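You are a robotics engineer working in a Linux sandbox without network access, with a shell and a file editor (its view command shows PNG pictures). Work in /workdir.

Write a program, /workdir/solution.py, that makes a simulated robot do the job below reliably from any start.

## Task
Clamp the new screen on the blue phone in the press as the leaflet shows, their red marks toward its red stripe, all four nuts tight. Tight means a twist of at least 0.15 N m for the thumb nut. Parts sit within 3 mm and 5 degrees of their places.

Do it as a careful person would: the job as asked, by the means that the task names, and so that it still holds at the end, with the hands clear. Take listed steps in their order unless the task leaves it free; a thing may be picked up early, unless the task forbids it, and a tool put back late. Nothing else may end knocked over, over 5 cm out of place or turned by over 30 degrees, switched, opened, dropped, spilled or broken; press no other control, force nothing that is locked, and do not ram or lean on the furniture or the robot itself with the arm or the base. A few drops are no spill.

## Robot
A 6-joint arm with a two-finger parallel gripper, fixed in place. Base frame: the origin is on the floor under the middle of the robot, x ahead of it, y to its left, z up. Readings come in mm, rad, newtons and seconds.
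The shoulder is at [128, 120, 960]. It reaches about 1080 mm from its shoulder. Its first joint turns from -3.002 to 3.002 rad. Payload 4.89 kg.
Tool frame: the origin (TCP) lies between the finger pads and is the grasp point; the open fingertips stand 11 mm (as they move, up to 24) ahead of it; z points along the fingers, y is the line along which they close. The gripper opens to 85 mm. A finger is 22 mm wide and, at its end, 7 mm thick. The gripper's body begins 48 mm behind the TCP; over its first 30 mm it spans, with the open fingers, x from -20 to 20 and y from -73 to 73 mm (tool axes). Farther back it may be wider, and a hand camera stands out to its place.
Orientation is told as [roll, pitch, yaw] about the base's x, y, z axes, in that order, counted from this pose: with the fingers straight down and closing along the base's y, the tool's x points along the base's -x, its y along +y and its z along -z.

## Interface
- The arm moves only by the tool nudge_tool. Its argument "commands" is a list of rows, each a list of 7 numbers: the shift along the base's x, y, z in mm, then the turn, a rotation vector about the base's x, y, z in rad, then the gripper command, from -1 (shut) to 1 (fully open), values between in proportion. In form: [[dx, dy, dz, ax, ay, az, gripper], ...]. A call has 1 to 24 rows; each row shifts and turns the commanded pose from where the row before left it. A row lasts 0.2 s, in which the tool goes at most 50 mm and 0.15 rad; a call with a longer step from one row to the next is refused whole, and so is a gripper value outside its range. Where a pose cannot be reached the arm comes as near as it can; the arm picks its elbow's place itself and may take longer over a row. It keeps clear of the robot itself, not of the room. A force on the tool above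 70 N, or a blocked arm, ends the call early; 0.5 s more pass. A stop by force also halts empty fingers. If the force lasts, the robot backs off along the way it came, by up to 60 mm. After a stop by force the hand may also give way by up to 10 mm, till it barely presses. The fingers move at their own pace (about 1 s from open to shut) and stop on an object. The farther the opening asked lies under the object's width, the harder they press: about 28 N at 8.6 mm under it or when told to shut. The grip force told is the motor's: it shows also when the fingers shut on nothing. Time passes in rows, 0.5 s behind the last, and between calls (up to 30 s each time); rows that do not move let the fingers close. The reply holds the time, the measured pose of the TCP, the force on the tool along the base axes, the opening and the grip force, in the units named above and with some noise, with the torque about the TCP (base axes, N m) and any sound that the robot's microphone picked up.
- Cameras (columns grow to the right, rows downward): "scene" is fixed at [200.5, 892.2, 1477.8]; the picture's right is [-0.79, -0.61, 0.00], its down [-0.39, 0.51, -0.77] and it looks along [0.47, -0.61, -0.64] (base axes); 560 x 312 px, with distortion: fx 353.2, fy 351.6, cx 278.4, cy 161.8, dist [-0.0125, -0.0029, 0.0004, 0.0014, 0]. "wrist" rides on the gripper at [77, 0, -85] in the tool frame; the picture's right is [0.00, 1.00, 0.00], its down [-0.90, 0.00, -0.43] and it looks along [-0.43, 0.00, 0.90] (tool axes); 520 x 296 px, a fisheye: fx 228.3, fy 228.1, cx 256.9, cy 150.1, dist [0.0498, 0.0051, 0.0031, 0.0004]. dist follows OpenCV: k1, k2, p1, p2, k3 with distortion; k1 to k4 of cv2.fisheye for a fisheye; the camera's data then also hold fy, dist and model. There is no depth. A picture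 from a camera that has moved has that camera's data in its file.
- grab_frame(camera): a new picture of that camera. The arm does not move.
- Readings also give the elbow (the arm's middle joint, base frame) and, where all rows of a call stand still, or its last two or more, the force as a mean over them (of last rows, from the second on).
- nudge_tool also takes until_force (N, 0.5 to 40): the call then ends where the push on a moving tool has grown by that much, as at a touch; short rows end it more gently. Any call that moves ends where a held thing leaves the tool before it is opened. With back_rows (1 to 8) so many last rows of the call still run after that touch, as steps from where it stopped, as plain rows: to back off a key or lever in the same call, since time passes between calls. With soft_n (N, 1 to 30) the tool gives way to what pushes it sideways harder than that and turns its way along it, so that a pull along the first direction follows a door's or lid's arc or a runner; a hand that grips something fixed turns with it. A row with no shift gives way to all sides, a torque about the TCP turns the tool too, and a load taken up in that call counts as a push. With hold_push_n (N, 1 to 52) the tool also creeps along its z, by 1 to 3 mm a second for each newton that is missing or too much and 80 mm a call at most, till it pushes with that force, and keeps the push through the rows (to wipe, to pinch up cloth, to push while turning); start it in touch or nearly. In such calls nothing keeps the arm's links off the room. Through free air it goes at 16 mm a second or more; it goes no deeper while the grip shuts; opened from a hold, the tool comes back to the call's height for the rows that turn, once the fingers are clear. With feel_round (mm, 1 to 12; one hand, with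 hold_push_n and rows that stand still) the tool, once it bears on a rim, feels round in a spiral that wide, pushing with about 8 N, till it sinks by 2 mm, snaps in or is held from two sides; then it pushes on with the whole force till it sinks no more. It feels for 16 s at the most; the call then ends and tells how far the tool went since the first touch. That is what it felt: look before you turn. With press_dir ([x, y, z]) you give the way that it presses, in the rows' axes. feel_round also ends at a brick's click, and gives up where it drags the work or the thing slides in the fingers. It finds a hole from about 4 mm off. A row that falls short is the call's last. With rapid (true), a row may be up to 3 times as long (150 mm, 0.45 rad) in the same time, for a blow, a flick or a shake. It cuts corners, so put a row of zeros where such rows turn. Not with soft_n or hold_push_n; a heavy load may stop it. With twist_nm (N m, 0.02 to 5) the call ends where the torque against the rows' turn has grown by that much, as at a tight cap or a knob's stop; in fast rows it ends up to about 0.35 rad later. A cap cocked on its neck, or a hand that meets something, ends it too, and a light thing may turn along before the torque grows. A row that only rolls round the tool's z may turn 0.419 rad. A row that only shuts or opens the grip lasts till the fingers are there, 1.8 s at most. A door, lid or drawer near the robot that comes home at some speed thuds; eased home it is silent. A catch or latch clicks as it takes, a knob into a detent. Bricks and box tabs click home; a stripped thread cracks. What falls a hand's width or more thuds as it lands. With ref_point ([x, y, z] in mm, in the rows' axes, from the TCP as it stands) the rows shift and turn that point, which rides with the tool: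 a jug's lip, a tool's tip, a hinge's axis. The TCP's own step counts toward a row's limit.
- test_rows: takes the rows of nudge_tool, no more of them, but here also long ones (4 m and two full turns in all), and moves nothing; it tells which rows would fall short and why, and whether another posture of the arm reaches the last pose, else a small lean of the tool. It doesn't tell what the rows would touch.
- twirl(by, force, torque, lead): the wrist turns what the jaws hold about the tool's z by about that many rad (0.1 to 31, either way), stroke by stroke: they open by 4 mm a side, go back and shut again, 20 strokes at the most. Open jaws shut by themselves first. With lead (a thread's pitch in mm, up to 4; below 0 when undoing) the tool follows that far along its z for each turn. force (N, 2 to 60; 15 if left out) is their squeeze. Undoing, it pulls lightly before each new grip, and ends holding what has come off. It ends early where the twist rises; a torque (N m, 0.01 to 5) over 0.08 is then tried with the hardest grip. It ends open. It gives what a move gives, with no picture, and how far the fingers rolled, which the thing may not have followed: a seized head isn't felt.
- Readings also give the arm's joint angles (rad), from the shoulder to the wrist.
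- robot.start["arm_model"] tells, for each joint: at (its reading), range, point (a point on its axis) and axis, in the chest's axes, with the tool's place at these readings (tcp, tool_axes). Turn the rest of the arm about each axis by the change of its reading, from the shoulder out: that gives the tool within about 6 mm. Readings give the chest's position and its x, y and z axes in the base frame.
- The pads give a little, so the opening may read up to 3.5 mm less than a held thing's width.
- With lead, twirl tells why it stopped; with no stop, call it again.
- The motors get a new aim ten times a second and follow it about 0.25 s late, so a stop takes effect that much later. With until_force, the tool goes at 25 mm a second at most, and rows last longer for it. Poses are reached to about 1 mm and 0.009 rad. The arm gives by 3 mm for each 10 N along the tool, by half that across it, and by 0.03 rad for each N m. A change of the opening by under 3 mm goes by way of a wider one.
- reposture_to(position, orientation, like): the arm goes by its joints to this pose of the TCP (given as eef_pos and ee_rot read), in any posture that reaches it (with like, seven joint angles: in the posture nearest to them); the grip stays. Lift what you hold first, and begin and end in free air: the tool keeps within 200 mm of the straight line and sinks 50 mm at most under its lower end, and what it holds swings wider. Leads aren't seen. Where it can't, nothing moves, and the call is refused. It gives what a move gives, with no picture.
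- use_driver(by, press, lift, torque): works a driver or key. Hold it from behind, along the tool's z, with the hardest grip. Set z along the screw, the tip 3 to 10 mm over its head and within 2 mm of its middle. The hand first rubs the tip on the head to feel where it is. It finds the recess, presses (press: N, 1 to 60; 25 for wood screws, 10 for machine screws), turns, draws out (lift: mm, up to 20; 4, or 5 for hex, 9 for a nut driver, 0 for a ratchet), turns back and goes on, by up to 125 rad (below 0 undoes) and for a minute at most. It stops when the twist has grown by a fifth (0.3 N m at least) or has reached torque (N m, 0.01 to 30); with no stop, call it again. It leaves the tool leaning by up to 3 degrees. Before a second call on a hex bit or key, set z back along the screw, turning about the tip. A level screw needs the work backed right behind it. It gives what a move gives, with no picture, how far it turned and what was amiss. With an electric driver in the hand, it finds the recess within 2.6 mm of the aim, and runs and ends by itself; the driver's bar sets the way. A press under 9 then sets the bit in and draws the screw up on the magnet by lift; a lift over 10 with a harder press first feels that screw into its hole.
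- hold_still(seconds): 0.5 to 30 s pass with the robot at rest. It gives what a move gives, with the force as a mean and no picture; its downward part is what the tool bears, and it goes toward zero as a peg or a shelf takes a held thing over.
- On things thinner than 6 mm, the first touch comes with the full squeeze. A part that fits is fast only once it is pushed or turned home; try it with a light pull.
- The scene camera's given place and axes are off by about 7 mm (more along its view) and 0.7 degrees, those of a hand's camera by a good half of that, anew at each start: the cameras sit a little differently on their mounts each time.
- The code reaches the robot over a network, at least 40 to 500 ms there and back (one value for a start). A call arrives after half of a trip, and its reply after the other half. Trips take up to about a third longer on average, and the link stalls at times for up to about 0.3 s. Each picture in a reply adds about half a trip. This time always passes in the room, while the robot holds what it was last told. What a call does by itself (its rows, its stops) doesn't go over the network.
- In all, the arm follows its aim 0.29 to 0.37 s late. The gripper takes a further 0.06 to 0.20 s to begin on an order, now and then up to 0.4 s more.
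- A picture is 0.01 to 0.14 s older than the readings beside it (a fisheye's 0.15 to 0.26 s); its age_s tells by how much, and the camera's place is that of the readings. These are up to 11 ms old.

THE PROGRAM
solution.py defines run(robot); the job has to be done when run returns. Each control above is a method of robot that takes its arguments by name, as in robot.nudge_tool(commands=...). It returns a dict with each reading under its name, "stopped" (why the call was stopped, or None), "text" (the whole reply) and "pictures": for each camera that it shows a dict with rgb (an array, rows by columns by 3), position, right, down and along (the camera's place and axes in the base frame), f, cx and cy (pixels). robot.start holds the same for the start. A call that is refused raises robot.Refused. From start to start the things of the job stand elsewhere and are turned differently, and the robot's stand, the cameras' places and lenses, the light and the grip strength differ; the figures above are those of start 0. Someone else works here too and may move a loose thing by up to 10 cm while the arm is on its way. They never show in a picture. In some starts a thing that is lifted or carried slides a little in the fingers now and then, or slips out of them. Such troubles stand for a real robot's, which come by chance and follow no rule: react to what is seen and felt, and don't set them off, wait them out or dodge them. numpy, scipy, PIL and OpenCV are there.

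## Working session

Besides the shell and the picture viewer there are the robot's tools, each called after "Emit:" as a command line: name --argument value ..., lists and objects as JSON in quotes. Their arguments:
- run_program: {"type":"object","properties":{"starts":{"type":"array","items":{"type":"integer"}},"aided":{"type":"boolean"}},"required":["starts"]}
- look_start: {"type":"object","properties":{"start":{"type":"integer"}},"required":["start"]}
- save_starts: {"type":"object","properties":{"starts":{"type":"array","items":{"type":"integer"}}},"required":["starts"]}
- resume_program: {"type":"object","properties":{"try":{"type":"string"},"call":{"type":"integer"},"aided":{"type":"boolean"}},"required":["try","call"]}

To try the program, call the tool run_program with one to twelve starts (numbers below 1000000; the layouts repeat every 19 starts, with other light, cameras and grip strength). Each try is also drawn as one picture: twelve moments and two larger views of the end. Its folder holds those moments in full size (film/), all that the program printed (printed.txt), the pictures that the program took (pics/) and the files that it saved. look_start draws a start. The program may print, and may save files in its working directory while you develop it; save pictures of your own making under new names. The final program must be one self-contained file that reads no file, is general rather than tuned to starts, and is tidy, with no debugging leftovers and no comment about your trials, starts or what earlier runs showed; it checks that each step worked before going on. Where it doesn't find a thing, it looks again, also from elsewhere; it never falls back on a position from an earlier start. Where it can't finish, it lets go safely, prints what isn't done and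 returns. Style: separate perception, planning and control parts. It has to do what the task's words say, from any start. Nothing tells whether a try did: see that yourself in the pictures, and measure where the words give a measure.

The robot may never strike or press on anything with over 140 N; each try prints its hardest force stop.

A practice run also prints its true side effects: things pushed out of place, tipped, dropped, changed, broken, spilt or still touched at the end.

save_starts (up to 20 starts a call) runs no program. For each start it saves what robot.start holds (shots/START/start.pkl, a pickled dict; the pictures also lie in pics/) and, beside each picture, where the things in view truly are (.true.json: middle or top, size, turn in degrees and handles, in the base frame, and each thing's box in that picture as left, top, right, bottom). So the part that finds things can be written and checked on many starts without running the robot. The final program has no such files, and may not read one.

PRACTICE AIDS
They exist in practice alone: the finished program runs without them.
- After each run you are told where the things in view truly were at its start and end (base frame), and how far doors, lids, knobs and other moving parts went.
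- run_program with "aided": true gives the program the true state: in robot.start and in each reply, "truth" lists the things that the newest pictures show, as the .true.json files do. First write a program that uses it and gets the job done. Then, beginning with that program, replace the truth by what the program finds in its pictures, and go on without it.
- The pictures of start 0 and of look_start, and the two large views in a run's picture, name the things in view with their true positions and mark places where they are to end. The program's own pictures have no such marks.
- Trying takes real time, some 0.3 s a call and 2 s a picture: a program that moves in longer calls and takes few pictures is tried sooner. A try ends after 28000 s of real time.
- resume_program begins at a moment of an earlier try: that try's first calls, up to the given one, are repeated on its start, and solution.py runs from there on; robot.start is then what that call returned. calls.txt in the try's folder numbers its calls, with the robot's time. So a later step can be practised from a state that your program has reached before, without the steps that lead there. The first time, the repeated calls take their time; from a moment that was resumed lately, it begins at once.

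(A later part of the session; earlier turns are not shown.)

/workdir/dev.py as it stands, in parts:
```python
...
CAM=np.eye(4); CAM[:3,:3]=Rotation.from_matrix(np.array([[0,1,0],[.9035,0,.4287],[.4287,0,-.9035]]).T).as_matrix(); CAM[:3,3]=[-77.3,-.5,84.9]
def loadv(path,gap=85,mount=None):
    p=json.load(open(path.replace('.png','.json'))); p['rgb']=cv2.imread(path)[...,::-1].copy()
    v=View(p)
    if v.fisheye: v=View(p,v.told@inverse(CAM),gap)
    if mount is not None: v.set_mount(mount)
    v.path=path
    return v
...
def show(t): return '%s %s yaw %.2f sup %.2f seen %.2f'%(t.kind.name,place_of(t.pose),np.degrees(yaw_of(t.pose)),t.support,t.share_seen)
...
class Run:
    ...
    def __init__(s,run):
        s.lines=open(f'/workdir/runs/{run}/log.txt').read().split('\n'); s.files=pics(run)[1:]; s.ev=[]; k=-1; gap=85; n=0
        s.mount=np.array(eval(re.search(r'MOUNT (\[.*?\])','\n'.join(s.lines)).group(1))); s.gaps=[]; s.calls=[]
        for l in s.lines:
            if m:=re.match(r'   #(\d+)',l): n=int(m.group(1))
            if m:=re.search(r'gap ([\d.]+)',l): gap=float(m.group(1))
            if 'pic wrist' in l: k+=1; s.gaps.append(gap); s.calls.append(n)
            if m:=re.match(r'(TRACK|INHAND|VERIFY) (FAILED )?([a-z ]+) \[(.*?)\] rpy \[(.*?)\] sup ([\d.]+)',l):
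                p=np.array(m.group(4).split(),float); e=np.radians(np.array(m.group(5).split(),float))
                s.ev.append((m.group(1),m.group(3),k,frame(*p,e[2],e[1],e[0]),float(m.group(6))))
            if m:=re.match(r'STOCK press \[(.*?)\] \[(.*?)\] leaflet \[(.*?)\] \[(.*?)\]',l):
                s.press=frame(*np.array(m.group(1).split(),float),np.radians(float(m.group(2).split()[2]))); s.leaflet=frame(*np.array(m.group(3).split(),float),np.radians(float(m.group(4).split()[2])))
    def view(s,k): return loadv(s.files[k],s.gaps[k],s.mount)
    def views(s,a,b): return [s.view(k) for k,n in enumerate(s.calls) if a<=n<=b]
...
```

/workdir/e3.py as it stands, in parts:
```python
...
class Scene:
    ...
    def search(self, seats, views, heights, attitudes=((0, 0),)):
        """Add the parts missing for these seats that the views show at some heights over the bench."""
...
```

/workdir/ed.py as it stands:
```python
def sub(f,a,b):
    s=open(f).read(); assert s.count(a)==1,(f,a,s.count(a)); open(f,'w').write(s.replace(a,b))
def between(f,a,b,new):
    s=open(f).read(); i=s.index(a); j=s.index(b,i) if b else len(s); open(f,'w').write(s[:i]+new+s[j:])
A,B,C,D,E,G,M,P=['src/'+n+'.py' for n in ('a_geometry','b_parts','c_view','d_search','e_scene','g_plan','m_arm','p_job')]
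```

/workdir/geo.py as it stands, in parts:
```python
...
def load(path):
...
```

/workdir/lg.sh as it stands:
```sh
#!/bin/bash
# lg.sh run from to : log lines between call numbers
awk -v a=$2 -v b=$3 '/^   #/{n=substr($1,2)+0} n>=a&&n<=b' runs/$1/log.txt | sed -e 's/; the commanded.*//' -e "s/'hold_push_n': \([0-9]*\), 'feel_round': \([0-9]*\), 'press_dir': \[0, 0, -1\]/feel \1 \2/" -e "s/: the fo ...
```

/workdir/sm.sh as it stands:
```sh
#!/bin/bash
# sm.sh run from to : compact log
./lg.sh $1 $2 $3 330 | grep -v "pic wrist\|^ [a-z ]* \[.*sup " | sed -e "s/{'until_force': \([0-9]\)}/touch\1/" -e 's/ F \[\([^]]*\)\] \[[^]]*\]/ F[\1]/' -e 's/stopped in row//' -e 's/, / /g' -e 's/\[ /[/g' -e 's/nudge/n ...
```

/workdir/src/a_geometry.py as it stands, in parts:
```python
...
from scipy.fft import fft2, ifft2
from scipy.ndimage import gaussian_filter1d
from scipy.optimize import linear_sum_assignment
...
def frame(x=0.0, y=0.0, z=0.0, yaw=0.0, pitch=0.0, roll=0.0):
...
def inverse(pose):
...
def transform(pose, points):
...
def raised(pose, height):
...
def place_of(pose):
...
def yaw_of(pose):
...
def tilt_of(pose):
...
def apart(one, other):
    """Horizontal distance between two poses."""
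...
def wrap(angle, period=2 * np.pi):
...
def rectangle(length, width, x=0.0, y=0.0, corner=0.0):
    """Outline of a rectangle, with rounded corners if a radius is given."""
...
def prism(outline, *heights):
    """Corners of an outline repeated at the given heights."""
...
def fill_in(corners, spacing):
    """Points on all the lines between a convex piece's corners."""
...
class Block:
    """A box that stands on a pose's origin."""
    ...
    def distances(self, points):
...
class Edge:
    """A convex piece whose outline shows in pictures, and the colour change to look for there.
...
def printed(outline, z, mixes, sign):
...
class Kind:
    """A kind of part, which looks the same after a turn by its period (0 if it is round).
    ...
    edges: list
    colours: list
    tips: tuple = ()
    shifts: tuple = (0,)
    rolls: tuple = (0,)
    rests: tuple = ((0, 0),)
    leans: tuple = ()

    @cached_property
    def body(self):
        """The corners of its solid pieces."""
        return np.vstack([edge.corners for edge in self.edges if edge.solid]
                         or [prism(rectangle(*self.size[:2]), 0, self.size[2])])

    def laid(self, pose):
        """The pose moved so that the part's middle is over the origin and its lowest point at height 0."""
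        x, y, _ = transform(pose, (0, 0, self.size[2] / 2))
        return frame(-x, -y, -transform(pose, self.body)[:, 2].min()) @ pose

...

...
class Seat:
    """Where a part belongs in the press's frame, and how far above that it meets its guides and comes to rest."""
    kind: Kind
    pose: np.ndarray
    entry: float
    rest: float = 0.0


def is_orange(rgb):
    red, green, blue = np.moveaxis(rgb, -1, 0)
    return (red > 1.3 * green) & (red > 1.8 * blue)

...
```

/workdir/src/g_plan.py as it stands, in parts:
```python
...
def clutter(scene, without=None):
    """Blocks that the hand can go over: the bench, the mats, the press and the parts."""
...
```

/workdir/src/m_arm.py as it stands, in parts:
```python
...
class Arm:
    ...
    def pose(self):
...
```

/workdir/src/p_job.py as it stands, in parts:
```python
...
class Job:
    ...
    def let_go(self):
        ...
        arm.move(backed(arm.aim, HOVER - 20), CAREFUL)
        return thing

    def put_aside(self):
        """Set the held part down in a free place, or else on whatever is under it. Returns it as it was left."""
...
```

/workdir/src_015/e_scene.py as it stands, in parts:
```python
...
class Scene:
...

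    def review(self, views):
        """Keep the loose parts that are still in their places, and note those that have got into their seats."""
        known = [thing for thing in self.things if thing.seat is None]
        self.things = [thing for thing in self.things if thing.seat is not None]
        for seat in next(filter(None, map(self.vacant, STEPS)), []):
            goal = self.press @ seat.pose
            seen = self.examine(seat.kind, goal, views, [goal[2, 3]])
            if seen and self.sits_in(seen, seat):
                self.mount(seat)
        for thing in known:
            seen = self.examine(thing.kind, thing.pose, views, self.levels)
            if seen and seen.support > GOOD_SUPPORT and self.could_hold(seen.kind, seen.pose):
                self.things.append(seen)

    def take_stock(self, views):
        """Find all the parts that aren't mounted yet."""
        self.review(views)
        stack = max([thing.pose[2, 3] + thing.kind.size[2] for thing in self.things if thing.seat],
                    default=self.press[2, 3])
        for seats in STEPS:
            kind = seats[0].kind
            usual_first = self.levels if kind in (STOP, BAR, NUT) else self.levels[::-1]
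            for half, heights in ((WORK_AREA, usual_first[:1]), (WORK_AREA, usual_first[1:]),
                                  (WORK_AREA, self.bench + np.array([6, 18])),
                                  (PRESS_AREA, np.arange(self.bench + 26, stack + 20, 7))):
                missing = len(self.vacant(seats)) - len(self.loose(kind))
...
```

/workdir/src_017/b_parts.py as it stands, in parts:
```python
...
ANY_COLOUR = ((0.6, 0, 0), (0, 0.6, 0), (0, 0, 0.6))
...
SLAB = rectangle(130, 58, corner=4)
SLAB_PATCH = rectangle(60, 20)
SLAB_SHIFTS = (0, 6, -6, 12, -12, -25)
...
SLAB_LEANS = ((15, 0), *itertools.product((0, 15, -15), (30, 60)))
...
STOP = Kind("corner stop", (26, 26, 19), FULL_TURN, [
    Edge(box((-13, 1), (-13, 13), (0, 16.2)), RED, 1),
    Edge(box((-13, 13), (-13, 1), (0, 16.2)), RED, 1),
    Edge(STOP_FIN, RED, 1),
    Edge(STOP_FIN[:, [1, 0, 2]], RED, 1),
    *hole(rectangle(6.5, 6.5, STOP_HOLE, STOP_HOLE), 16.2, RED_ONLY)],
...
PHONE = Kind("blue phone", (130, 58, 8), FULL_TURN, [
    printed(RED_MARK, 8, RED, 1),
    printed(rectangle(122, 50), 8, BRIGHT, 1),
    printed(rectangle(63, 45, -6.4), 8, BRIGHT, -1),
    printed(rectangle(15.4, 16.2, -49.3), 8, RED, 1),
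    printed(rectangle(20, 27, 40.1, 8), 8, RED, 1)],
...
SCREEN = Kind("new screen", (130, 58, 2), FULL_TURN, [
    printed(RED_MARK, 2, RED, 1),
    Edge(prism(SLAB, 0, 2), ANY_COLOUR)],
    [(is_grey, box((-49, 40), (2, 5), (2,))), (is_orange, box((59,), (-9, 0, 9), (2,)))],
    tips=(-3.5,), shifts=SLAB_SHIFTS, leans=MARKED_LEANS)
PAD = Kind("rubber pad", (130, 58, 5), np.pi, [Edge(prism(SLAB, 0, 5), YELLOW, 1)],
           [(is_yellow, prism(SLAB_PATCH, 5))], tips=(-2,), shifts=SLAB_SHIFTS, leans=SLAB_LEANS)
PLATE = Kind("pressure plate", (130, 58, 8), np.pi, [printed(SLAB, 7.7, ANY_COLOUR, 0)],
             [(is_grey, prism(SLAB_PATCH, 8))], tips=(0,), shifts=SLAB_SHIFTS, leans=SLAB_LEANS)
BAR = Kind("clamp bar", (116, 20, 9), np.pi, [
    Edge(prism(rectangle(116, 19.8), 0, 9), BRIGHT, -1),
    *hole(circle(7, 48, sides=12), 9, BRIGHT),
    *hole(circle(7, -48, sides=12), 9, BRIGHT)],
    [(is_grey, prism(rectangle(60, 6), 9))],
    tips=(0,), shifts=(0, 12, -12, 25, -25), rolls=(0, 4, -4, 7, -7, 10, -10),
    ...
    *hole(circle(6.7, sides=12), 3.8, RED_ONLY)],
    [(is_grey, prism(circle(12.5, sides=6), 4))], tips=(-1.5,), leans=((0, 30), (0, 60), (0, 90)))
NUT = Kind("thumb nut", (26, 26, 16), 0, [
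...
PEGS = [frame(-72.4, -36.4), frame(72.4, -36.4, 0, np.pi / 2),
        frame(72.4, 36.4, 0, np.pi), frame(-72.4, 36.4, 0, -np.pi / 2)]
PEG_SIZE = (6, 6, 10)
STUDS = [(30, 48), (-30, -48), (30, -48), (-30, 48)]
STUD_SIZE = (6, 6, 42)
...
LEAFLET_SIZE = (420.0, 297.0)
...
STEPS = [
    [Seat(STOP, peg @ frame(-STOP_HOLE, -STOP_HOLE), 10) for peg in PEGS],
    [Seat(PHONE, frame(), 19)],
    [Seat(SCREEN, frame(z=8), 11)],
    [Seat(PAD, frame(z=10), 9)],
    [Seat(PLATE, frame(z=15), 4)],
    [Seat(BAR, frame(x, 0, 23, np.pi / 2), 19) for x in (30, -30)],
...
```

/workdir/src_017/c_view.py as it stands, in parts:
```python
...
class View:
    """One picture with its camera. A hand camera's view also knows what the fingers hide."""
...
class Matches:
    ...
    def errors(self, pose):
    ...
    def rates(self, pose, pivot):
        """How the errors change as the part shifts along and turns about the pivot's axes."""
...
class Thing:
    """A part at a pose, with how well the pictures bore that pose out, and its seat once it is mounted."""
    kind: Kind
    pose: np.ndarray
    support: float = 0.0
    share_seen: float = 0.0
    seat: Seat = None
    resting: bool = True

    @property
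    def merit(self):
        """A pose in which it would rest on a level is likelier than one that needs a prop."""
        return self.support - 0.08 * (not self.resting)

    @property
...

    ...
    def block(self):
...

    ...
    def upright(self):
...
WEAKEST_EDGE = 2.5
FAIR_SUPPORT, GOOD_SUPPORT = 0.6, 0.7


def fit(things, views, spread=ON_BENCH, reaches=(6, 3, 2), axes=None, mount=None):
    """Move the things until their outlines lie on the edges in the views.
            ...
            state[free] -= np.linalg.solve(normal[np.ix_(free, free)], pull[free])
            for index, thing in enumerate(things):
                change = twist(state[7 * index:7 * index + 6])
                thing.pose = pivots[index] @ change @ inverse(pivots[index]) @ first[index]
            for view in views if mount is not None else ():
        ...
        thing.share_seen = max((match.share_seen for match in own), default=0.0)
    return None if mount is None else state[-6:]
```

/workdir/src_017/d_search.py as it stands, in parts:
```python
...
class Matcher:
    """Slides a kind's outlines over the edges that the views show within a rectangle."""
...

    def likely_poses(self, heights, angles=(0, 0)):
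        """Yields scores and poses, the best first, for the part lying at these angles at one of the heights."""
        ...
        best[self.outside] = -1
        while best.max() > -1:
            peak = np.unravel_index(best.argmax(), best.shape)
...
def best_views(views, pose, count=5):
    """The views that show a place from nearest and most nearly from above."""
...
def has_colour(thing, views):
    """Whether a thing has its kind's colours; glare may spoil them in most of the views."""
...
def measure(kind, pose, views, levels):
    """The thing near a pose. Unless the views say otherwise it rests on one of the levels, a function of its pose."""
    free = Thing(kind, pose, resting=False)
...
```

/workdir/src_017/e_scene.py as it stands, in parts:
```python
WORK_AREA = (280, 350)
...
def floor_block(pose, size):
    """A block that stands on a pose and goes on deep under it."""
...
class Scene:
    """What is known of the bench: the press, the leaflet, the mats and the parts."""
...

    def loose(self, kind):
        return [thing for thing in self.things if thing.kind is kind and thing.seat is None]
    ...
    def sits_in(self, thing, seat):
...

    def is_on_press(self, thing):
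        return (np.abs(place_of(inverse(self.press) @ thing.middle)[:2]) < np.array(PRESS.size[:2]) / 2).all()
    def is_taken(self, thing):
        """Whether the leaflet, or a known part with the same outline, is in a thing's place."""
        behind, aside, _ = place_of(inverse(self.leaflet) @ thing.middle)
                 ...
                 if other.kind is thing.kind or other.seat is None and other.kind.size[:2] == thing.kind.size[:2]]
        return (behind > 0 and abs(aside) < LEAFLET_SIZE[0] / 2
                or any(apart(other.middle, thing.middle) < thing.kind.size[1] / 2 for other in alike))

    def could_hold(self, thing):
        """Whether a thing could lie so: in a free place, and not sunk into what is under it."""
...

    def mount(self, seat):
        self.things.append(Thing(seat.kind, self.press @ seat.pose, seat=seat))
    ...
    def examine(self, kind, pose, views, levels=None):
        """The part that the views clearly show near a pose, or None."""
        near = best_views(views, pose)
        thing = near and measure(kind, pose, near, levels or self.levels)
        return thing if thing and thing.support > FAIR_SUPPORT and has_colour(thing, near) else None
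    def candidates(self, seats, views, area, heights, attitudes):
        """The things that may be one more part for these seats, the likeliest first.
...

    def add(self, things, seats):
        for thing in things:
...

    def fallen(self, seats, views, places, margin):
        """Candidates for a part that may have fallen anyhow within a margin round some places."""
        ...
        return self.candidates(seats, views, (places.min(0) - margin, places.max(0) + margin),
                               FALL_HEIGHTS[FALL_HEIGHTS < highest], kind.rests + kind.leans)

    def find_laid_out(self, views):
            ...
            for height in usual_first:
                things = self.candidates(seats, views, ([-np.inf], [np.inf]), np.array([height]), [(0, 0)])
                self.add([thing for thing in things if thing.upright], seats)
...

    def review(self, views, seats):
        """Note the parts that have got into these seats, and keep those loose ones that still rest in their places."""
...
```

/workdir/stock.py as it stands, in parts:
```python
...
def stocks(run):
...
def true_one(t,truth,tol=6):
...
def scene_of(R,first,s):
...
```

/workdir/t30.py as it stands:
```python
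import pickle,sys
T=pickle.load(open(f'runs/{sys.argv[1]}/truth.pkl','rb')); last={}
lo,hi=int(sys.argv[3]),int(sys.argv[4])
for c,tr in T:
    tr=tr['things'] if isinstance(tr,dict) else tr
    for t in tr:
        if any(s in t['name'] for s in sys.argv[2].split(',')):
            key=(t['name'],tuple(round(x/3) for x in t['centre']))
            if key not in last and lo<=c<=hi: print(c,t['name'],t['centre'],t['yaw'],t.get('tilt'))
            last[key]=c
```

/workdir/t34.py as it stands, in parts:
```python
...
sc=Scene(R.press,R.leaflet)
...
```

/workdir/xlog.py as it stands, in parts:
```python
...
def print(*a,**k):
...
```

View /workdir/v/a.png

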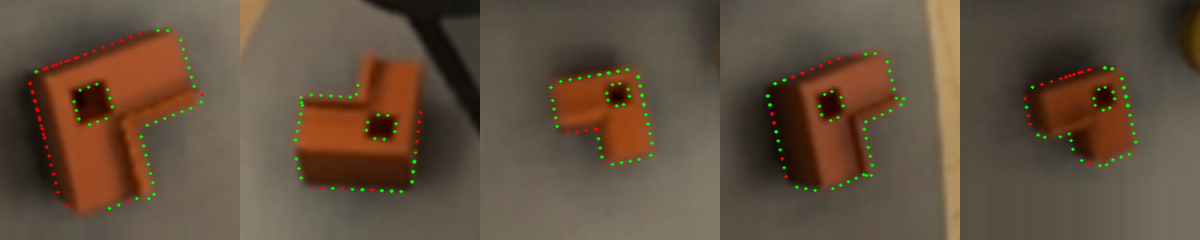

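```bash
cd /workdir && export OMP_NUM_THREADS=1 OPENBLAS_NUM_THREADS=1 && cat >> t34.py <<'E'
print('--')
for dx in (0,.5,1,1.5):
  for dy in (0,-.6,.6):
    t=measure(STOP,frame(668.17+dx,377.98+dy,740.06,np.radians(99+3*dx)),near,sc.levels); print('%.2f/%.0f'%(t.support,np.degrees(tilt_of(t.pose))),end=' ')
E
python3 t34.py | tail -1; echo; for r in 83:stop:140:290 77:washer:800:1010 84:washer:1081:1245; do IFS=: read s n a b <<<$r; echo == $r; python3 t30.py 019_start$s $n $a $b | head; ./sm.sh 019_start$s $a $b 220 | grep "^FALLEN\|^PLAN\|^DRAG\|^>>>" | tail -7; done
```

```text
0.80/0 0.80/0 0.80/0 0.80/0 0.80/0 0.80/0 0.80/0 0.80/0 0.80/0 0.80/0 0.81/0 0.80/0 
== 83:stop:140:290
146 corner stop [648.0, 203.0, 756.0] 58.0 80
203 corner stop [735.0, 276.0, 786.0] 90.0 0
211 corner stop [734.0, 275.0, 761.0] 90.0 0
224 corner stop [601.0, 275.0, 785.0] 0.0 0
239 corner stop [601.0, 274.0, 761.0] 0.0 0
263 corner stop [734.0, 336.0, 786.0] 180.0 0
275 corner stop [734.0, 335.0, 761.0] -180.0 0
286 corner stop [629.0, 217.0, 749.0] 74.0 0
FALLEN 15 corner stop [639.59 208.34 754.4 ] rpy [80.13 -7.1 58.09] sup 0.94
PLAN ('corner stop [559.71 141.51 740.16] rpy [0. 0 36.73] sup 0.92 seen 1.00' 'grasp' ([0  -2.  26.77]) ([0.  0  -53.27]) 'w' 26 'cost 4' 'seat' ([66.4 -30.4 0 ]))
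PLAN ('corner stop [576.44 114.59 740.16] rpy [0. 0 -85.09] sup 0.76 seen 1.00' 'grasp' ([-6.  0  26.77]) ([0.  0  -85.09]) 'w' 26 'cost 0' 'seat' ([-66.4 -30.4 0 ]))
PLAN ('corner stop [814.83 37.34 740.16] rpy [0. 0 132.95] sup 0.94 seen 1.00' 'grasp' ([-8.9  0  27.94]) ([0.  7.  -47.05]) 'w' 26 'cost 7' 'seat' ([66.4 30.4 0 ]))
PLAN None
DRAG (([647.43 203.23 789.17]) ([0. 0 0.]) ([-30. 0 0.]))
>>> Looking again: no corner stop can be taken
== 77:washer:800:1010
935 nylon washer [737.0, 307.0, 809.0] -89.0 2
951 nylon washer [738.0, 308.0, 786.0] -91.0 0
964 nylon washer [797.0, 308.0, 810.0] -100.0 1
972 nylon washer [798.0, 307.0, 786.0] -98.0 0
986 nylon washer [798.0, 403.0, 812.0] -88.0 2
1000 nylon washer [738.0, 307.0, 786.0] -91.0 0
1000 nylon washer [798.0, 402.0, 786.0] -90.0 0
PLAN ('clamp bar [881.98 185.58 740.06] rpy [0. 0 89.06] sup 1.00 seen 1.00' 'grasp' ([0.  1.68 25.42]) ([-4.  0  89.06]) 'w' 20 'cost 16' 'seat' ([30. 0 23.]))
PLAN ('clamp bar [649.55 300.66 740.06] rpy [0. 0 -62.95] sup 0.85 seen 1.00' 'grasp' ([-27.93 0  25.18]) ([0.  -7.  -62.95]) 'w' 20 'cost 32' 'seat' ([-30. 0 23.]))
PLAN ('washer [763.93 202.29 752.06] rpy [0. 0 -0.34] sup 0.96 seen 1.00' 'grasp' ([0.  0  22.56]) ([0.  0  -0.34]) 'w' 18 'cost 0' 'seat' ([-30. -48. 32.]))
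PLAN ('washer [762.38 111.29 752.06] rpy [0. 0 0.51] sup 0.94 seen 1.00' 'grasp' ([0.  0  22.56]) ([0.  0  0.51]) 'w' 18 'cost 0' 'seat' ([30. -48. 32.]))
PLAN ('washer [764.55 156.31 752.06] rpy [0. 0 -0.89] sup 0.93 seen 1.00' 'grasp' ([0.  0  22.56]) ([0.  0  -0.89]) 'w' 18 'cost 0' 'seat' ([30. 48. 32.]))
PLAN None
>>> Looking again: no washer can be taken
== 84:washer:1081:1245
1087 nylon washer [801.0, 79.0, 754.0] -83.0 0
1144 nylon washer [788.0, 353.0, 811.0] -52.0 4
1158 nylon washer [788.0, 353.0, 787.0] -54.0 2
1171 nylon washer [848.0, 351.0, 813.0] -17.0 13
1180 nylon washer [847.0, 352.0, 812.0] -21.0 14
1189 nylon washer [848.0, 353.0, 812.0] -22.0 14
1204 nylon washer [788.0, 352.0, 787.0] -53.0 2
1204 nylon washer [848.0, 352.0, 789.0] 66.0 2
1220 nylon washer [787.0, 256.0, 810.0] -157.0 0
1233 nylon washer [848.0, 353.0, 789.0] 66.0 2
FALLEN 15 washer [800.33 77.84 751.41] rpy [0. 0 0.14] sup 0.89r
PLAN ('washer [800.33 77.84 751.41] rpy [0. 0 0.14] sup 0.89 seen 1.00' 'grasp' ([0.  0  22.56]) ([0.  0  -29.86]) 'w' 18 'cost 0' 'seat' ([-30. 48. 32.]))
PLAN ('washer [810.97 192.61 743.41] rpy [0. 0 -59.] sup 0.93 seen 1.00' 'grasp' ([0.  0  22.56]) ([0. 0 -89.]) 'w' 18 'cost 0' 'seat' ([30. 48. 32.]))
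PLAN ('washer [745.13 144.68 739.41] rpy [0. 0 35.83] sup 0.91 seen 1.00' 'grasp' ([0.  0  22.56]) ([0.  0  -84.17]) 'w' 18 'cost 0' 'seat' ([-30. -48. 32.]))
PLAN None
DRAG (([794.83 223.52 767.06]) ([0. 0 -90.]) ([-30. 0 0.]))
>>> Looking again: no washer can be taken
```

```bash
cd /workdir && export OMP_NUM_THREADS=1 OPENBLAS_NUM_THREADS=1 && python3 - <<'E'
from ed import *
f='dev.py'
sub(f,"s.gaps=[]; s.calls=[]","s.gaps=[]; s.calls=[]; s.hands=[]; hand=None")
sub(f,"            if 'pic wrist' in l: k+=1;","            if m:=re.search(r' t [\\d.]+ \\[(.*?)\\] \\[(.*?)\\]',l): hand=frame(*np.array(m.group(1).split(','),float),*np.radians(np.array(m.group(2).split(),float))[::-1])\n            if 'pic wrist' in l: s.hands.append(hand); k+=1;")
sub(f,"def view(s,k): return loadv(s.files[k],s.gaps[k],s.mount)","def view(s,k): return loadv(s.files[k],s.gaps[k],s.mount,s.hands[k])")
sub(f,"def loadv(path,gap=85,mount=None):","def loadv(path,gap=85,mount=None,hand=None):")
sub(f,"v=View(p,v.told@inverse(CAM),gap)","v=View(p,v.told@inverse(CAM) if hand is None else hand,gap)")
E
cat > t34.py <<'E'
from stock import *
R,first,S=stocks('019_start75'); V=R.views(0,first['b'])[1:]
print(inverse(V[3].hand)@V[3].told, R.calls[:22])
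sc=Scene(R.press,R.leaflet)
c=sc.candidates(STEPS[0],V,([-np.inf],[np.inf]),np.array([0]),[(0,0)])
for t in c: print(show(t),tilt_of(t.pose))
E
python3 t34.py; grep -n -m1 -A24 "^STOCK" runs/019_start75/log.txt | cut -c1-90 | head -26
```

```text
[[ -0.     0.9    0.43 -77.6 ]
 [  1.     0.     0.    -0.2 ]
 [  0.     0.43  -0.9   85.  ]
 [  0.     0.     0.     1.  ]] [4, 7, 10, 13, 16, 19, 22, 25, 28, 31, 34, 37, 40, 43, 46, 49, 52, 55, 58, 61, 65, 76]
corner stop [647.53 203.27 740.06] yaw 66.08 sup 0.94 seen 1.00 1.4901161193847656e-08
corner stop [955.64  83.21 740.06] yaw -159.70 sup 0.91 seen 1.00 1.4901161193847656e-08
corner stop [688.22 151.42 740.06] yaw -147.74 sup 0.87 seen 1.00 0.0
corner stop [666.28 378.05 742.24] yaw 100.11 sup 0.88 seen 1.00 0.19807555212105638
43:STOCK press [817.52 354.83 752.06] [0.   0.   0.04] leaflet [955.52 354.92 740.06] [0. 
44-   corner stop [647.54 203.26 740.06] rpy [ 0.    0.   66.07] sup 0.94 seen 1.00 
45-   corner stop [955.65  83.2  740.06] rpy [   0.      0.   -159.68] sup 0.91 seen 1.00 
46-   corner stop [688.22 151.42 740.06] rpy [   0.      0.   -147.74] sup 0.87 seen 1.00 
47-   blue phone [710.37 484.93 752.06] rpy [ 0.    0.   -2.62] sup 0.99 seen 1.00 
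48-   new screen [714.58 576.89 752.06] rpy [ 0.    0.   -2.68] sup 0.93 seen 1.00 
49-   rubber pad [864.08 478.56 752.06] rpy [  0.     0.   177.39] sup 0.95 seen 1.00 
50-   pressure plate [867.99 569.5  752.06] rpy [  0.     0.   177.32] sup 0.98 seen 1.00 
51-   clamp bar [894.8  206.38 740.06] rpy [ 0.    0.   89.35] sup 1.00 seen 1.00 
52-   clamp bar [931.81 184.67 740.06] rpy [ 0.    0.   89.01] sup 0.99 seen 1.00 
53-   washer [809.12 244.82 752.06] rpy [0.   0.   0.11] sup 0.99 seen 1.00 
54-   washer [818.29 152.98 752.06] rpy [ 0.    0.   -0.08] sup 0.96 seen 1.00 
55-   washer [813.66 198.76 752.06] rpy [ 0.    0.   -0.13] sup 0.95 seen 1.00 
56-   washer [822.95 107.2  752.06] rpy [ 0.    0.   -0.01] sup 0.93 seen 1.00 
57-   thumb nut [668.46  77.42 740.06] rpy [ 0.  0. -0.] sup 0.97 seen 1.00 
58-   thumb nut [717.95 205.4  740.06] rpy [ 0.    0.   -0.01] sup 0.83 seen 1.00 
59-   thumb nut [687.93 327.99 740.06] rpy [ 0.    0.   -0.01] sup 0.82 seen 1.00 
60-   thumb nut [704.46 267.1  740.06] rpy [0. 0. 0.] sup 0.82 seen 1.00 
61-PLAN ('corner stop [688.22 151.42 740.06] rpy [   0.      0.   -147.74] sup 0.87 seen 1
62-   #62 nudge24  t 112.8 [709.7, 191.7, 826.6] [  0.17  -0.17 -10.71] F [0.0, -0.1, -0.7
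63-   #63 nudge7  t 115.0 [685.5, 156.8, 813.2] [  0.     0.11 -57.7 ] F [0.3, 0.0, 0.0] [
64-   #65 pic wrist
65-TRACK corner stop [688.42 151.09 740.06] rpy [   0.      0.   -147.95] sup 1.00 seen 1.
66-   #66 nudge1  t 117.6 [685.3, 157.0, 796.6] [ -0.11   0.06 -57.52] F [-0.3, -0.1, 0.3]
67-   #67 nudge4 {'until_force': 6} t 119.3 [686.1, 156.7, 775.2] [  0.     0.11 -58.1 ] F
```

```bash
cd /workdir && export OMP_NUM_THREADS=1 OPENBLAS_NUM_THREADS=1 && cat > t35.py <<'E'
from stock import *
PLATE.edges.append(Edge(prism(SLAB,0.3,7.7),ANY_COLOUR))
rows=[]
for run in sys.argv[1:]:
    R,first,S=stocks(run)
    for s in S[::2]:
        if len(s['ks'])<11: continue
        sc,seats=scene_of(R,first,s) if any(not t.seat for t in s['things']) else (None,None)
        if not sc: continue
        V=[R.view(k) for k in s['ks'][:11]]; step=STEPS.index(seats)
        for t in sc.things:
            if t.seat:
                st=next(i for i,S_ in enumerate(STEPS) if t.seat in S_)
                if step-st>(2 if t.kind in (BAR,PLATE) else 1): continue
                near=best_views(V,t.pose); z=t.pose[2,3]
                m=measure(t.kind,t.pose,near,lambda _:{z,z+t.seat.rest})
                rows.append((run[-2:],s['a'],t.kind.name,step-st,m.support,sc.sits_in(m,t.seat),place_of(m.pose)-place_of(t.pose),np.degrees(tilt_of(m.pose)),true_one(replace(t,pose=raised(t.pose,t.seat.rest*.7)),s['truth'],3.6)))
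pickle.dump(rows,open('v/mounted.pkl','wb'))
import collections
g=collections.defaultdict(list)
for r in rows: g[r[2],r[3],r[8]].append(r)
for k,v in sorted(g.items()): print(k,len(v),'sup',np.percentile([r[4] for r in v],[0,10,50,100]),'not sits',[(r[0],r[1],round(r[4],2),r[6].round(1).tolist(),round(r[7])) for r in v if not r[5]][:4],sum(not r[5] for r in v))
E
timeout 560 python3 t35.py 019_start73 019_start75 019_start76 019_start77 019_start79 019_start80 019_start83 019_start84; python3 - <<'E'
import pickle,numpy as np,collections
E=pickle.load(open('/workdir/v/ev.pkl','rb')); g=collections.defaultdict(list)
for o in E:
    if o[1]=='VERIFY' and o[0][:3]!='014': g[o[2]].append(o[5])
for k,v in g.items(): print(k,len(v),np.percentile(v,[0,5,25,50]).round(2),sum(np.array(v)<.8))
E
```

```text
('blue phone', 1, True) 1 sup [1. 1. 1. 1.] not sits [] 0
('clamp bar', 0, True) 1 sup [0.76 0.76 0.76 0.76] not sits [] 0
('clamp bar', 1, False) 4 sup [0.72 0.72 0.76 0.82] not sits [('75', 641, 0.73, [-0.2, -0.1, 7.9], 12), ('75', 747, 0.72, [8.5, 0.4, 0.0], 0), ('75', 864, 0.82, [9.0, 0.1, 0.0], 0), ('75', 991, 0.8, [8.9, 0.1, 0.0], 0)] 4
('clamp bar', 1, True) 30 sup [0.67 0.7  0.73 0.79] not sits [('84', 819, 0.78, [-0.6, 0.2, 3.7], 6), ('84', 938, 0.78, [-0.7, 0.3, 3.3], 2), ('84', 1081, 0.79, [-1.0, 0.2, 3.7], 3)] 3
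('clamp bar', 2, False) 5 sup [0.69 0.7  0.74 0.8 ] not sits [('75', 1136, 0.8, [8.9, -0.2, 0.0], 0), ('75', 1264, 0.79, [8.5, 0.0, 0.0], 0), ('84', 1322, 0.71, [1.6, 2.4, 0.0], 0), ('84', 1451, 0.74, [-0.4, 1.0, 3.8], 1)] 5
('clamp bar', 2, True) 19 sup [0.61 0.62 0.68 0.8 ] not sits [] 0
('corner stop', 0, True) 10 sup [0.84 0.85 0.91 0.98] not sits [] 0
('corner stop', 1, True) 8 sup [0.86 0.87 0.9  0.94] not sits [] 0
('pressure plate', 1, True) 3 sup [0.77 0.8  0.92 0.93] not sits [] 0
('pressure plate', 2, False) 3 sup [0.47 0.47 0.48 0.49] not sits [('84', 819, 0.49, [0.9, 4.7, 2.3], 3), ('84', 938, 0.48, [1.0, 4.8, 1.9], 3), ('84', 1081, 0.47, [0.8, 4.8, 2.0], 4)] 3
('pressure plate', 2, True) 14 sup [0.68 0.69 0.71 0.73] not sits [] 0
('rubber pad', 1, True) 3 sup [0.85 0.85 0.85 0.9 ] not sits [] 0
('thumb nut', 0, False) 6 sup [0.84 0.86 0.9  0.92] not sits [] 0
('thumb nut', 0, True) 4 sup [0.86 0.87 0.9  0.95] not sits [] 0
('washer', 0, False) 4 sup [0.33 0.34 0.37 0.5 ] not sits [('75', 747, 0.5, [6.9, -1.2, -1.8], 60), ('75', 864, 0.35, [6.5, -2.2, -8.0], 56), ('75', 991, 0.39, [5.1, -2.5, -3.4], 87)] 3
('washer', 0, True) 27 sup [0.72 0.76 0.83 0.88] not sits [] 0
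('washer', 1, False) 8 sup [0.32 0.35 0.82 0.87] not sits [('75', 1136, 0.32, [3.1, -3.7, -9.0], 22), ('75', 1264, 0.44, [3.5, -3.8, -1.8], 80), ('84', 1322, 0.83, [-0.7, 0.7, 4.6], 7), ('84', 1322, 0.87, [-0.3, 0.3, 4.2], 12)] 7
('washer', 1, True) 40 sup [0.27 0.34 0.8  0.89] not sits [('84', 1322, 0.85, [-0.1, 0.8, 1.6], 6), ('84', 1598, 0.86, [-0.1, 0.8, 2.0], 5)] 2
corner stop 120 [0.87 0.98 1.   1.  ] 0
blue phone 28 [0.99 1.   1.   1.  ] 0
clamp bar 60 [0.   0.   0.72 0.76] 54
washer 95 [0.   0.66 0.76 0.79] 53
thumb nut 100 [0.   0.8  0.88 0.93] 4
new screen 28 [0.   0.3  0.94 0.96] 2
rubber pad 27 [0.94 0.94 0.97 0.99] 0
pressure plate 27 [0.64 0.68 0.94 0.99] 3
```

```bash
cd /workdir && export OMP_NUM_THREADS=1 OPENBLAS_NUM_THREADS=1 && sleep 420; pgrep -f t31.py; rm -f v/cand1.pkl; cat o1.txt | cut -c1-120; python3 t33.py
```

```text
nohup: failed to run command 'setsid': No such file or directory
0 0
TRUE with a weak feature
FALSE 0 static 0 gap 0 bal 0
```

```bash
cd /workdir && export OMP_NUM_THREADS=1 OPENBLAS_NUM_THREADS=1 && (python3 t31.py 0 019_start73 019_start74 019_start75 019_start76 > o1.txt 2>&1 &) ; (python3 t31.py 1 019_start78 019_start77 019_start79 019_start83 019_start84 019_start80 > o2.txt 2>&1 &) ; sleep 560; cat o1.txt o2.txt | cut -c1-120;  python3 t33.py
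```

```text
019_start78 531 MISSING [([868.0, 208.0, 748.0], 90)]
019_start78 703 MISSING [([831.0, 301.0, 754.0], 180), ([868.0, 208.0, 748.0], 90)]
019_start78 920 MISSING [([831.0, 301.0, 754.0], 180), ([868.0, 208.0, 748.0], 90)]
54 19
TRUE with a weak feature
73  575 washer   sup 0.93  old 0.91 10.2 gap  0.3 bal 0.91 [  10. -161.   -1.] t36
73  865 washer   sup 0.89r old 0.93 16.4 gap -0.1 bal 0.86 [   8. -213.   -6.] t0
73  923 washer   sup 0.95r old 0.93 15.5 gap -1.3 bal 0.88 [   8. -211.   -6.] t0
73  994 washer   sup 0.95  old 0.97  8.0 gap -0.5 bal 0.94 [   6. -113.   -1.] t38
78  531 washer   sup 0.72r old 0.00 99.0 gap  0.6 bal 0.66 [ 64. -54.   2.] t0
FALSE 27 static 14 gap 14 bal 20
78  531 washer   sup 0.74  old 0.00 99.0 gap -0.7 bal 0.55 [62. 18. 31.] t117
```

```bash
cd /workdir && export OMP_NUM_THREADS=1 OPENBLAS_NUM_THREADS=1 && sleep 570; cat o1.txt o2.txt | cut -c1-120;  pgrep -f t31.py | wc -l
```

```text
019_start78 531 MISSING [([868.0, 208.0, 748.0], 90)]
019_start78 703 MISSING [([831.0, 301.0, 754.0], 180), ([868.0, 208.0, 748.0], 90)]
019_start78 920 MISSING [([831.0, 301.0, 754.0], 180), ([868.0, 208.0, 748.0], 90)]
2
```

```bash
cd /workdir && export OMP_NUM_THREADS=1 OPENBLAS_NUM_THREADS=1 && for i in $(seq 112); do pgrep -f t31.py >/dev/null || break; sleep 5; done; pgrep -f t31.py | wc -l; cat >> t33.py <<'E'
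print('bal>.5 only:'); 
for r in F:
    if r[9]>.55 and r[8]<3 and r[6]>0: print(f(r))
print('true bal',np.percentile([r[9] for r in rows if r[3]],[0,5,25,50]),'false bal',np.percentile([r[9] for r in F],[50,75,90,100]))
E
python3 t33.py
```

```text
2
110 40
TRUE with a weak feature
73  575 washer   sup 0.93  old 0.91 10.2 gap  0.3 bal 0.91 [  10. -161.   -1.] t36
73  865 washer   sup 0.89r old 0.93 16.4 gap -0.1 bal 0.86 [   8. -213.   -6.] t0
73  923 washer   sup 0.95r old 0.93 15.5 gap -1.3 bal 0.88 [   8. -211.   -6.] t0
73  994 washer   sup 0.95  old 0.97  8.0 gap -0.5 bal 0.94 [   6. -113.   -1.] t38
74  627 washer   sup 0.94r old 0.98  3.0 gap  0.6 bal 0.91 [-13. -84.   2.] t0
75  577 washer   sup 0.72r old 0.00 99.0 gap  0.6 bal 0.68 [ 51. -63.   2.] t0
78  531 washer   sup 0.72r old 0.00 99.0 gap  0.6 bal 0.66 [ 64. -54.   2.] t0
79  547 bber pad sup 1.00r old 0.93  6.4 gap  0.0 bal 1.00 [ 49. 138.   2.] t0
FALSE 49 static 14 gap 19 bal 35
74  866 humb nut sup 0.97r old 0.00 99.0 gap  0.0 bal 0.95 [-151. -254.   -4.] t0
74  928 humb nut sup 0.93r old 0.00 99.0 gap  0.0 bal 0.90 [ -94. -111.   -4.] t0
74  988 humb nut sup 0.96  old 0.00 99.0 gap -0.2 bal 0.93 [-48.  16.  35.] t47
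74 1052 humb nut sup 0.96r old 0.00 99.0 gap  0.0 bal 0.95 [-121. -108.   -4.] t0
78  531 washer   sup 0.74  old 0.00 99.0 gap -0.7 bal 0.55 [62. 18. 31.] t117
77 1155 humb nut sup 0.92r old 0.00 99.0 gap  0.0 bal 0.91 [ -80. -106.   -4.] t0
bal>.5 only:
77  125 ner stop sup 0.67  old 0.62 12.7 gap -5.3 bal 0.62 [-44. 141.   7.] t92
true bal [0.66 0.76 0.87 0.91] false bal [0.28 0.55 0.87 0.95]
```

```bash
cd /workdir && export OMP_NUM_THREADS=1 OPENBLAS_NUM_THREADS=1 && pkill -f t31.py; cp -r src src_019 && python3 - <<'E'
from ed import *
# geometry
sub(A,"from scipy.ndimage import","from scipy.linalg import eigvalsh\nfrom scipy.ndimage import")
sub(A,'''    def laid(self, pose):''','''    @cached_property
    def outline(self):
        """Points all over the box that it fits in."""
        return fill_in(prism(rectangle(*self.size[:2]), 0, self.size[2]), 5)

    def laid(self, pose):''')
sub(A,'''    """Where a part belongs in the press's frame, and how far above that it meets its guides and comes to rest."""
    kind: Kind
    pose: np.ndarray
    entry: float
    rest: float = 0.0
''','''    """Where a part belongs in the press's frame, and how far above that it meets its guides and comes to rest.

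    Its proof is the share of the part's outlines that has to show there for one look to be enough.
    """
    kind: Kind
    pose: np.ndarray
    entry: float
    rest: float = 0.0
    proof: float = 0.6
''')
sub(B,'''PLATE = Kind("pressure plate", (130, 58, 8), np.pi, [printed(SLAB, 7.7, ANY_COLOUR, 0)],
             [(is_grey, prism(SLAB_PATCH, 8))], tips=(0,), shifts=SLAB_SHIFTS, leans=SLAB_LEANS)''',
'''PLATE = Kind("pressure plate", (130, 58, 8), np.pi, [
    printed(SLAB, 7.7, ANY_COLOUR, 0),
    Edge(prism(SLAB, 0.3, 7.7), ANY_COLOUR)],
    [(is_grey, prism(SLAB_PATCH, 8))], tips=(0,), shifts=SLAB_SHIFTS, leans=SLAB_LEANS)''')
sub(B,'''    [Seat(PHONE, frame(), 19)],
    [Seat(SCREEN, frame(z=8), 11)],
    [Seat(PAD, frame(z=10), 9)],
    [Seat(PLATE, frame(z=15), 4)],''','''    [Seat(PHONE, frame(), 19, proof=0.85)],
    [Seat(SCREEN, frame(z=8), 11, proof=0.85)],
    [Seat(PAD, frame(z=10), 9, proof=0.85)],
    [Seat(PLATE, frame(z=15), 4, proof=0.85)],''')
sub(B,'''tips=(-1.5,), leans=((0, 30), (0, 60), (0, 90)))''','''tips=(-1.5,), rests=((0, 0), (0, 90)), leans=((0, 30), (0, 60)))''')
# fitting
sub(C,'''    """A part at a pose, with how well the pictures bore that pose out, and its seat once it is mounted."""
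    kind: Kind
    pose: np.ndarray
    support: float = 0.0
    share_seen: float = 0.0
    seat: Seat = None
    resting: bool = True

    @property
    def merit(self):
        """A pose in which it would rest on a level is likelier than one that needs a prop."""
        return self.support - 0.08 * (not self.resting)
''','''    """A part at a pose, and its seat once it is mounted.

    Its support is the share of its outlines that the pictures bear out, and its least support
    that share in the direction where it is worst.
    """
    kind: Kind
    pose: np.ndarray
    support: float = 0.0
    least_support: float = 0.0
    share_seen: float = 0.0
    seat: Seat = None
    resting: bool = True
''')
sub(C,"FAIR_SUPPORT, GOOD_SUPPORT = 0.6, 0.7","POOR_SUPPORT, FAIR_SUPPORT, GOOD_SUPPORT = 0.5, 0.6, 0.68")
between(C,'''    for index, thing in enumerate(things):
        own = [match for owner''','''    return None if mount is None''','''    for index, thing in enumerate(things):
        judge(thing, [match for owner, match in pairs if owner == index], state[7 * index + 6])
''')
sub(C,'''def fit(things, views,''','''def judge(thing, matches, swell):
    """Note how well the matched edges bear a thing's pose out."""
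    thing.support = thing.least_support = thing.share_seen = 0.0
    if matches:
        good = np.concatenate([(np.abs(match.errors(thing.pose) + swell) < 1) & (match.strength > WEAKEST_EDGE)
                               for match in matches])
        ways = np.vstack([match.rates(thing.pose, frame())[:, :2] for match in matches])
        ways /= np.linalg.norm(ways, axis=1, keepdims=True) + 1e-9
        thing.support, thing.share_seen = good.mean(), max(match.share_seen for match in matches)
        thing.least_support = eigvalsh(ways[good].T @ ways[good], ways.T @ ways + 1e-6 * np.eye(2))[0]


def fit(things, views,''')
sub(D,'''    """The thing near a pose. Unless the views say otherwise it rests on one of the levels, a function of its pose."""''',
'''    """The ways a thing may lie near a pose: anyhow, or at rest on one of the levels, a function of its pose."""''')
sub(D,"                return thing\n            options.append(thing)\n    return max(options, key=lambda thing: thing.merit)","                return [thing]\n            options.append(thing)\n    return options")
# scene
between(E,'''    def loose(self, kind):''','''    def is_on_press''','''    def clutter(self, without=None):
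        """Blocks for the bench, the mats, the press and the parts. Mounted parts fill the room under them."""
        return [*self.floors, *self.risers,
                *(Block(self.press @ peg, PEG_SIZE) for peg in PEGS),
                *(Block(self.press @ frame(x, y), STUD_SIZE) for x, y in STUDS),
                *(floor_block(thing.pose, thing.kind.size) if thing.seat else thing.block
                  for thing in self.things if thing is not without)]

    def loose(self, kind):
        return [thing for thing in self.things if thing.kind is kind and thing.seat is None]

    def vacant(self, seats):
        return [seat for seat in seats if all(thing.seat is not seat for thing in self.things)]

    def next_step(self):
        """The seats of the leaflet's first step that isn't done, or None."""
        return next(filter(self.vacant, STEPS), None)

    def lacks(self, seats):
        """Whether fewer loose parts are known than these seats still need."""
        return len(self.loose(seats[0].kind)) < len(self.vacant(seats))

    def sits_in(self, thing, seat, within=2.1):
        miss = inverse(self.press @ seat.pose) @ thing.pose
        miss = raised(miss, -np.clip(miss[2, 3], 0, seat.rest))
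        askew = abs(wrap(yaw_of(miss), thing.kind.period)) if thing.kind.period else 0.0
        return np.abs(place_of(miss)).max() < within and max(askew, tilt_of(miss)) < 0.085

    def covers(self, thing, seat):
        """Whether a part of another kind lies over a seat."""
        x, y, z = place_of(inverse(self.press @ seat.pose) @ thing.middle)
        length, width, height = seat.kind.size
        return thing.kind is not seat.kind and abs(x) < length / 2 and abs(y) < width / 2 and z > height

''')
sub(E,'''        """Whether the leaflet, or a known part with the same outline, is in a thing's place."""''','''        """Whether the leaflets, or a known part with the same outline, are in a thing's place."""''')
sub(E,"behind > 0 and abs(aside) < LEAFLET_SIZE[0] / 2","behind > 0 and -0.5 < aside / LEAFLET_SIZE[0] < 1.5")
between(E,'''    def could_hold''','''    def mount(self''','''    def contacts(self, thing):
        """How many known things a thing touches."""
        points = transform(thing.pose, thing.kind.outline)
        return sum(block.distances(points).min() < 3 for block in self.clutter())

    def merit(self, thing):
        """A pose that needs a prop is less likely than one at rest on a level, the more so if no prop is known."""
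        return thing.support - (0 if thing.resting else 0.08 if self.contacts(thing) > 1 else 0.16)

    def could_hold(self, thing):
        """Whether a thing could lie so: in a free place, neither in the air nor sunk into what is under it."""
        body = transform(thing.pose, thing.kind.body)
        return not (self.is_taken(thing) or not (thing.resting or self.contacts(thing))
                    or any(floor.distances(body).min() < -3 for floor in self.floors)
                    or any(other.block.distances(place_of(thing.middle)) < -0.7 for other in self.things))

''')
between(E,'''        thing = near and measure''','''    def add(self''','''        thing = near and max(measure(kind, pose, near, levels or self.levels), key=self.merit)
        clear = thing and thing.support > FAIR_SUPPORT and thing.least_support > POOR_SUPPORT
        return thing if clear and has_colour(thing, near) else None

    def candidates(self, seats, views, area, heights, attitudes, count):
        """The things that may be one more part for these seats, the likeliest first.

        They are looked for within the area's corners, at these heights over the bench and in these
        attitudes; for each attitude so many places are examined.
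        """
        if not self.lacks(seats):
            return []
        kind, found = seats[0].kind, []
        matcher = Matcher(kind, views, *np.clip(area, self.press[:2, 3] - WORK_AREA, self.press[:2, 3] + WORK_AREA))
        for angles in attitudes:
            poses = (pose for _, pose in matcher.likely_poses(self.bench + heights, angles, least=0.25)
                     if not self.is_taken(Thing(kind, pose)))
            found += [self.examine(kind, pose, views) for pose in itertools.islice(poses, count)]
        found = sorted((thing for thing in found if thing and self.could_hold(thing)), key=self.merit, reverse=True)
        return [thing for index, thing in enumerate(found)
                if all(apart(thing.middle, other.middle) > kind.size[1] / 2 for other in found[:index])]

''')
sub(D,'''    def likely_poses(self, heights, angles=(0, 0)):''','''    def likely_poses(self, heights, angles=(0, 0), least=-1):''')
sub(D,"while best.max() > -1:","while best.max() > least:")
sub(E,"def fallen(self, seats, views, places, margin):","def fallen(self, seats, views, places, margin, count):")
sub(E,"kind.rests + kind.leans)","kind.rests + kind.leans, count)")
sub(E,"np.array([height]), [(0, 0)])","np.array([height]), [(0, 0)], 12)")
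between(E,'''    def review(self''',None,'''    def review(self, views):
        """Look afresh at the seats up to the present step's, and at the loose parts that lay upright.

        A mounted part stays mounted unless it shows out of its seat, or the part under it does.
        """
        known, last = self.things, STEPS.index(self.next_step() or STEPS[-1])
        self.things, vacancies = [], []
        for step, seats in enumerate(STEPS):
            for seat in seats:
                goal, before = self.press @ seat.pose, next((thing for thing in known if thing.seat is seat), None)
                seen = None
                if (before or step == last) and not any(self.hides(thing, seat) for thing in known):
                    seen = self.examine(seat.kind, goal, views, lambda _: {goal[2, 3], goal[2, 3] + seat.rest})
                if seen and self.sits_in(seen, seat, 3 if before else 2.1):
                    self.mount(seat)
                elif before and not seen and not any(self.covers(before, vacancy) for vacancy in vacancies):
                    self.mount(seat)
                else:
                    vacancies.append(seat)
                    self.things += [seen] if before and seen else []
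        for thing in known:
            seen = thing.upright and not thing.seat and self.examine(thing.kind, thing.pose, views)
            if seen and seen.upright and seen.support > GOOD_SUPPORT and self.could_hold(seen):
                self.things.append(seen)
''')
E
grep -n "part_points\|clutter\|retry_cost\|RETRY_COST" src/*.py
```

```text
src/e_scene.py:27:    def clutter(self, without=None):
src/e_scene.py:75:        return sum(block.distances(points).min() < 3 for block in self.clutter())
src/g_plan.py:15:RETRY_COST = 60.0
src/g_plan.py:87:def clutter(scene, without=None):
src/g_plan.py:96:    return walls(scene) + clutter(scene, without)
src/g_plan.py:108:def part_points(kind):
src/g_plan.py:241:    def retry_cost(self, hand):
src/g_plan.py:246:        return RETRY_COST * sum(np.linalg.norm(tips(hand) - tips(other)) < 7 and abs(hand[:3, 1] @ other[:3, 1]) > 0.94
src/g_plan.py:275:            picking = grasp.cost + self.retry_cost(hand) + self.visit_cost(hand, grasp.width, thing.pose[2, 3], blocks)
src/g_plan.py:298:            cost = grasp.cost + self.retry_cost(hand)
src/g_plan.py:333:                options.append((self.retry_cost(end) + 0.2 * apart(end, self.scene.press) - sum(rooms), (hand, end)))
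src/g_plan.py:356:            if clearance(place, part_points(kind), above(blocks, place[2, 3])) > room:
src/g_plan.py:372:        blocks = clutter(self.scene)
src/p_job.py:102:            points, step = np.vstack([points, transform(self.held.pose, part_points(self.held.kind))]), CAREFUL
```

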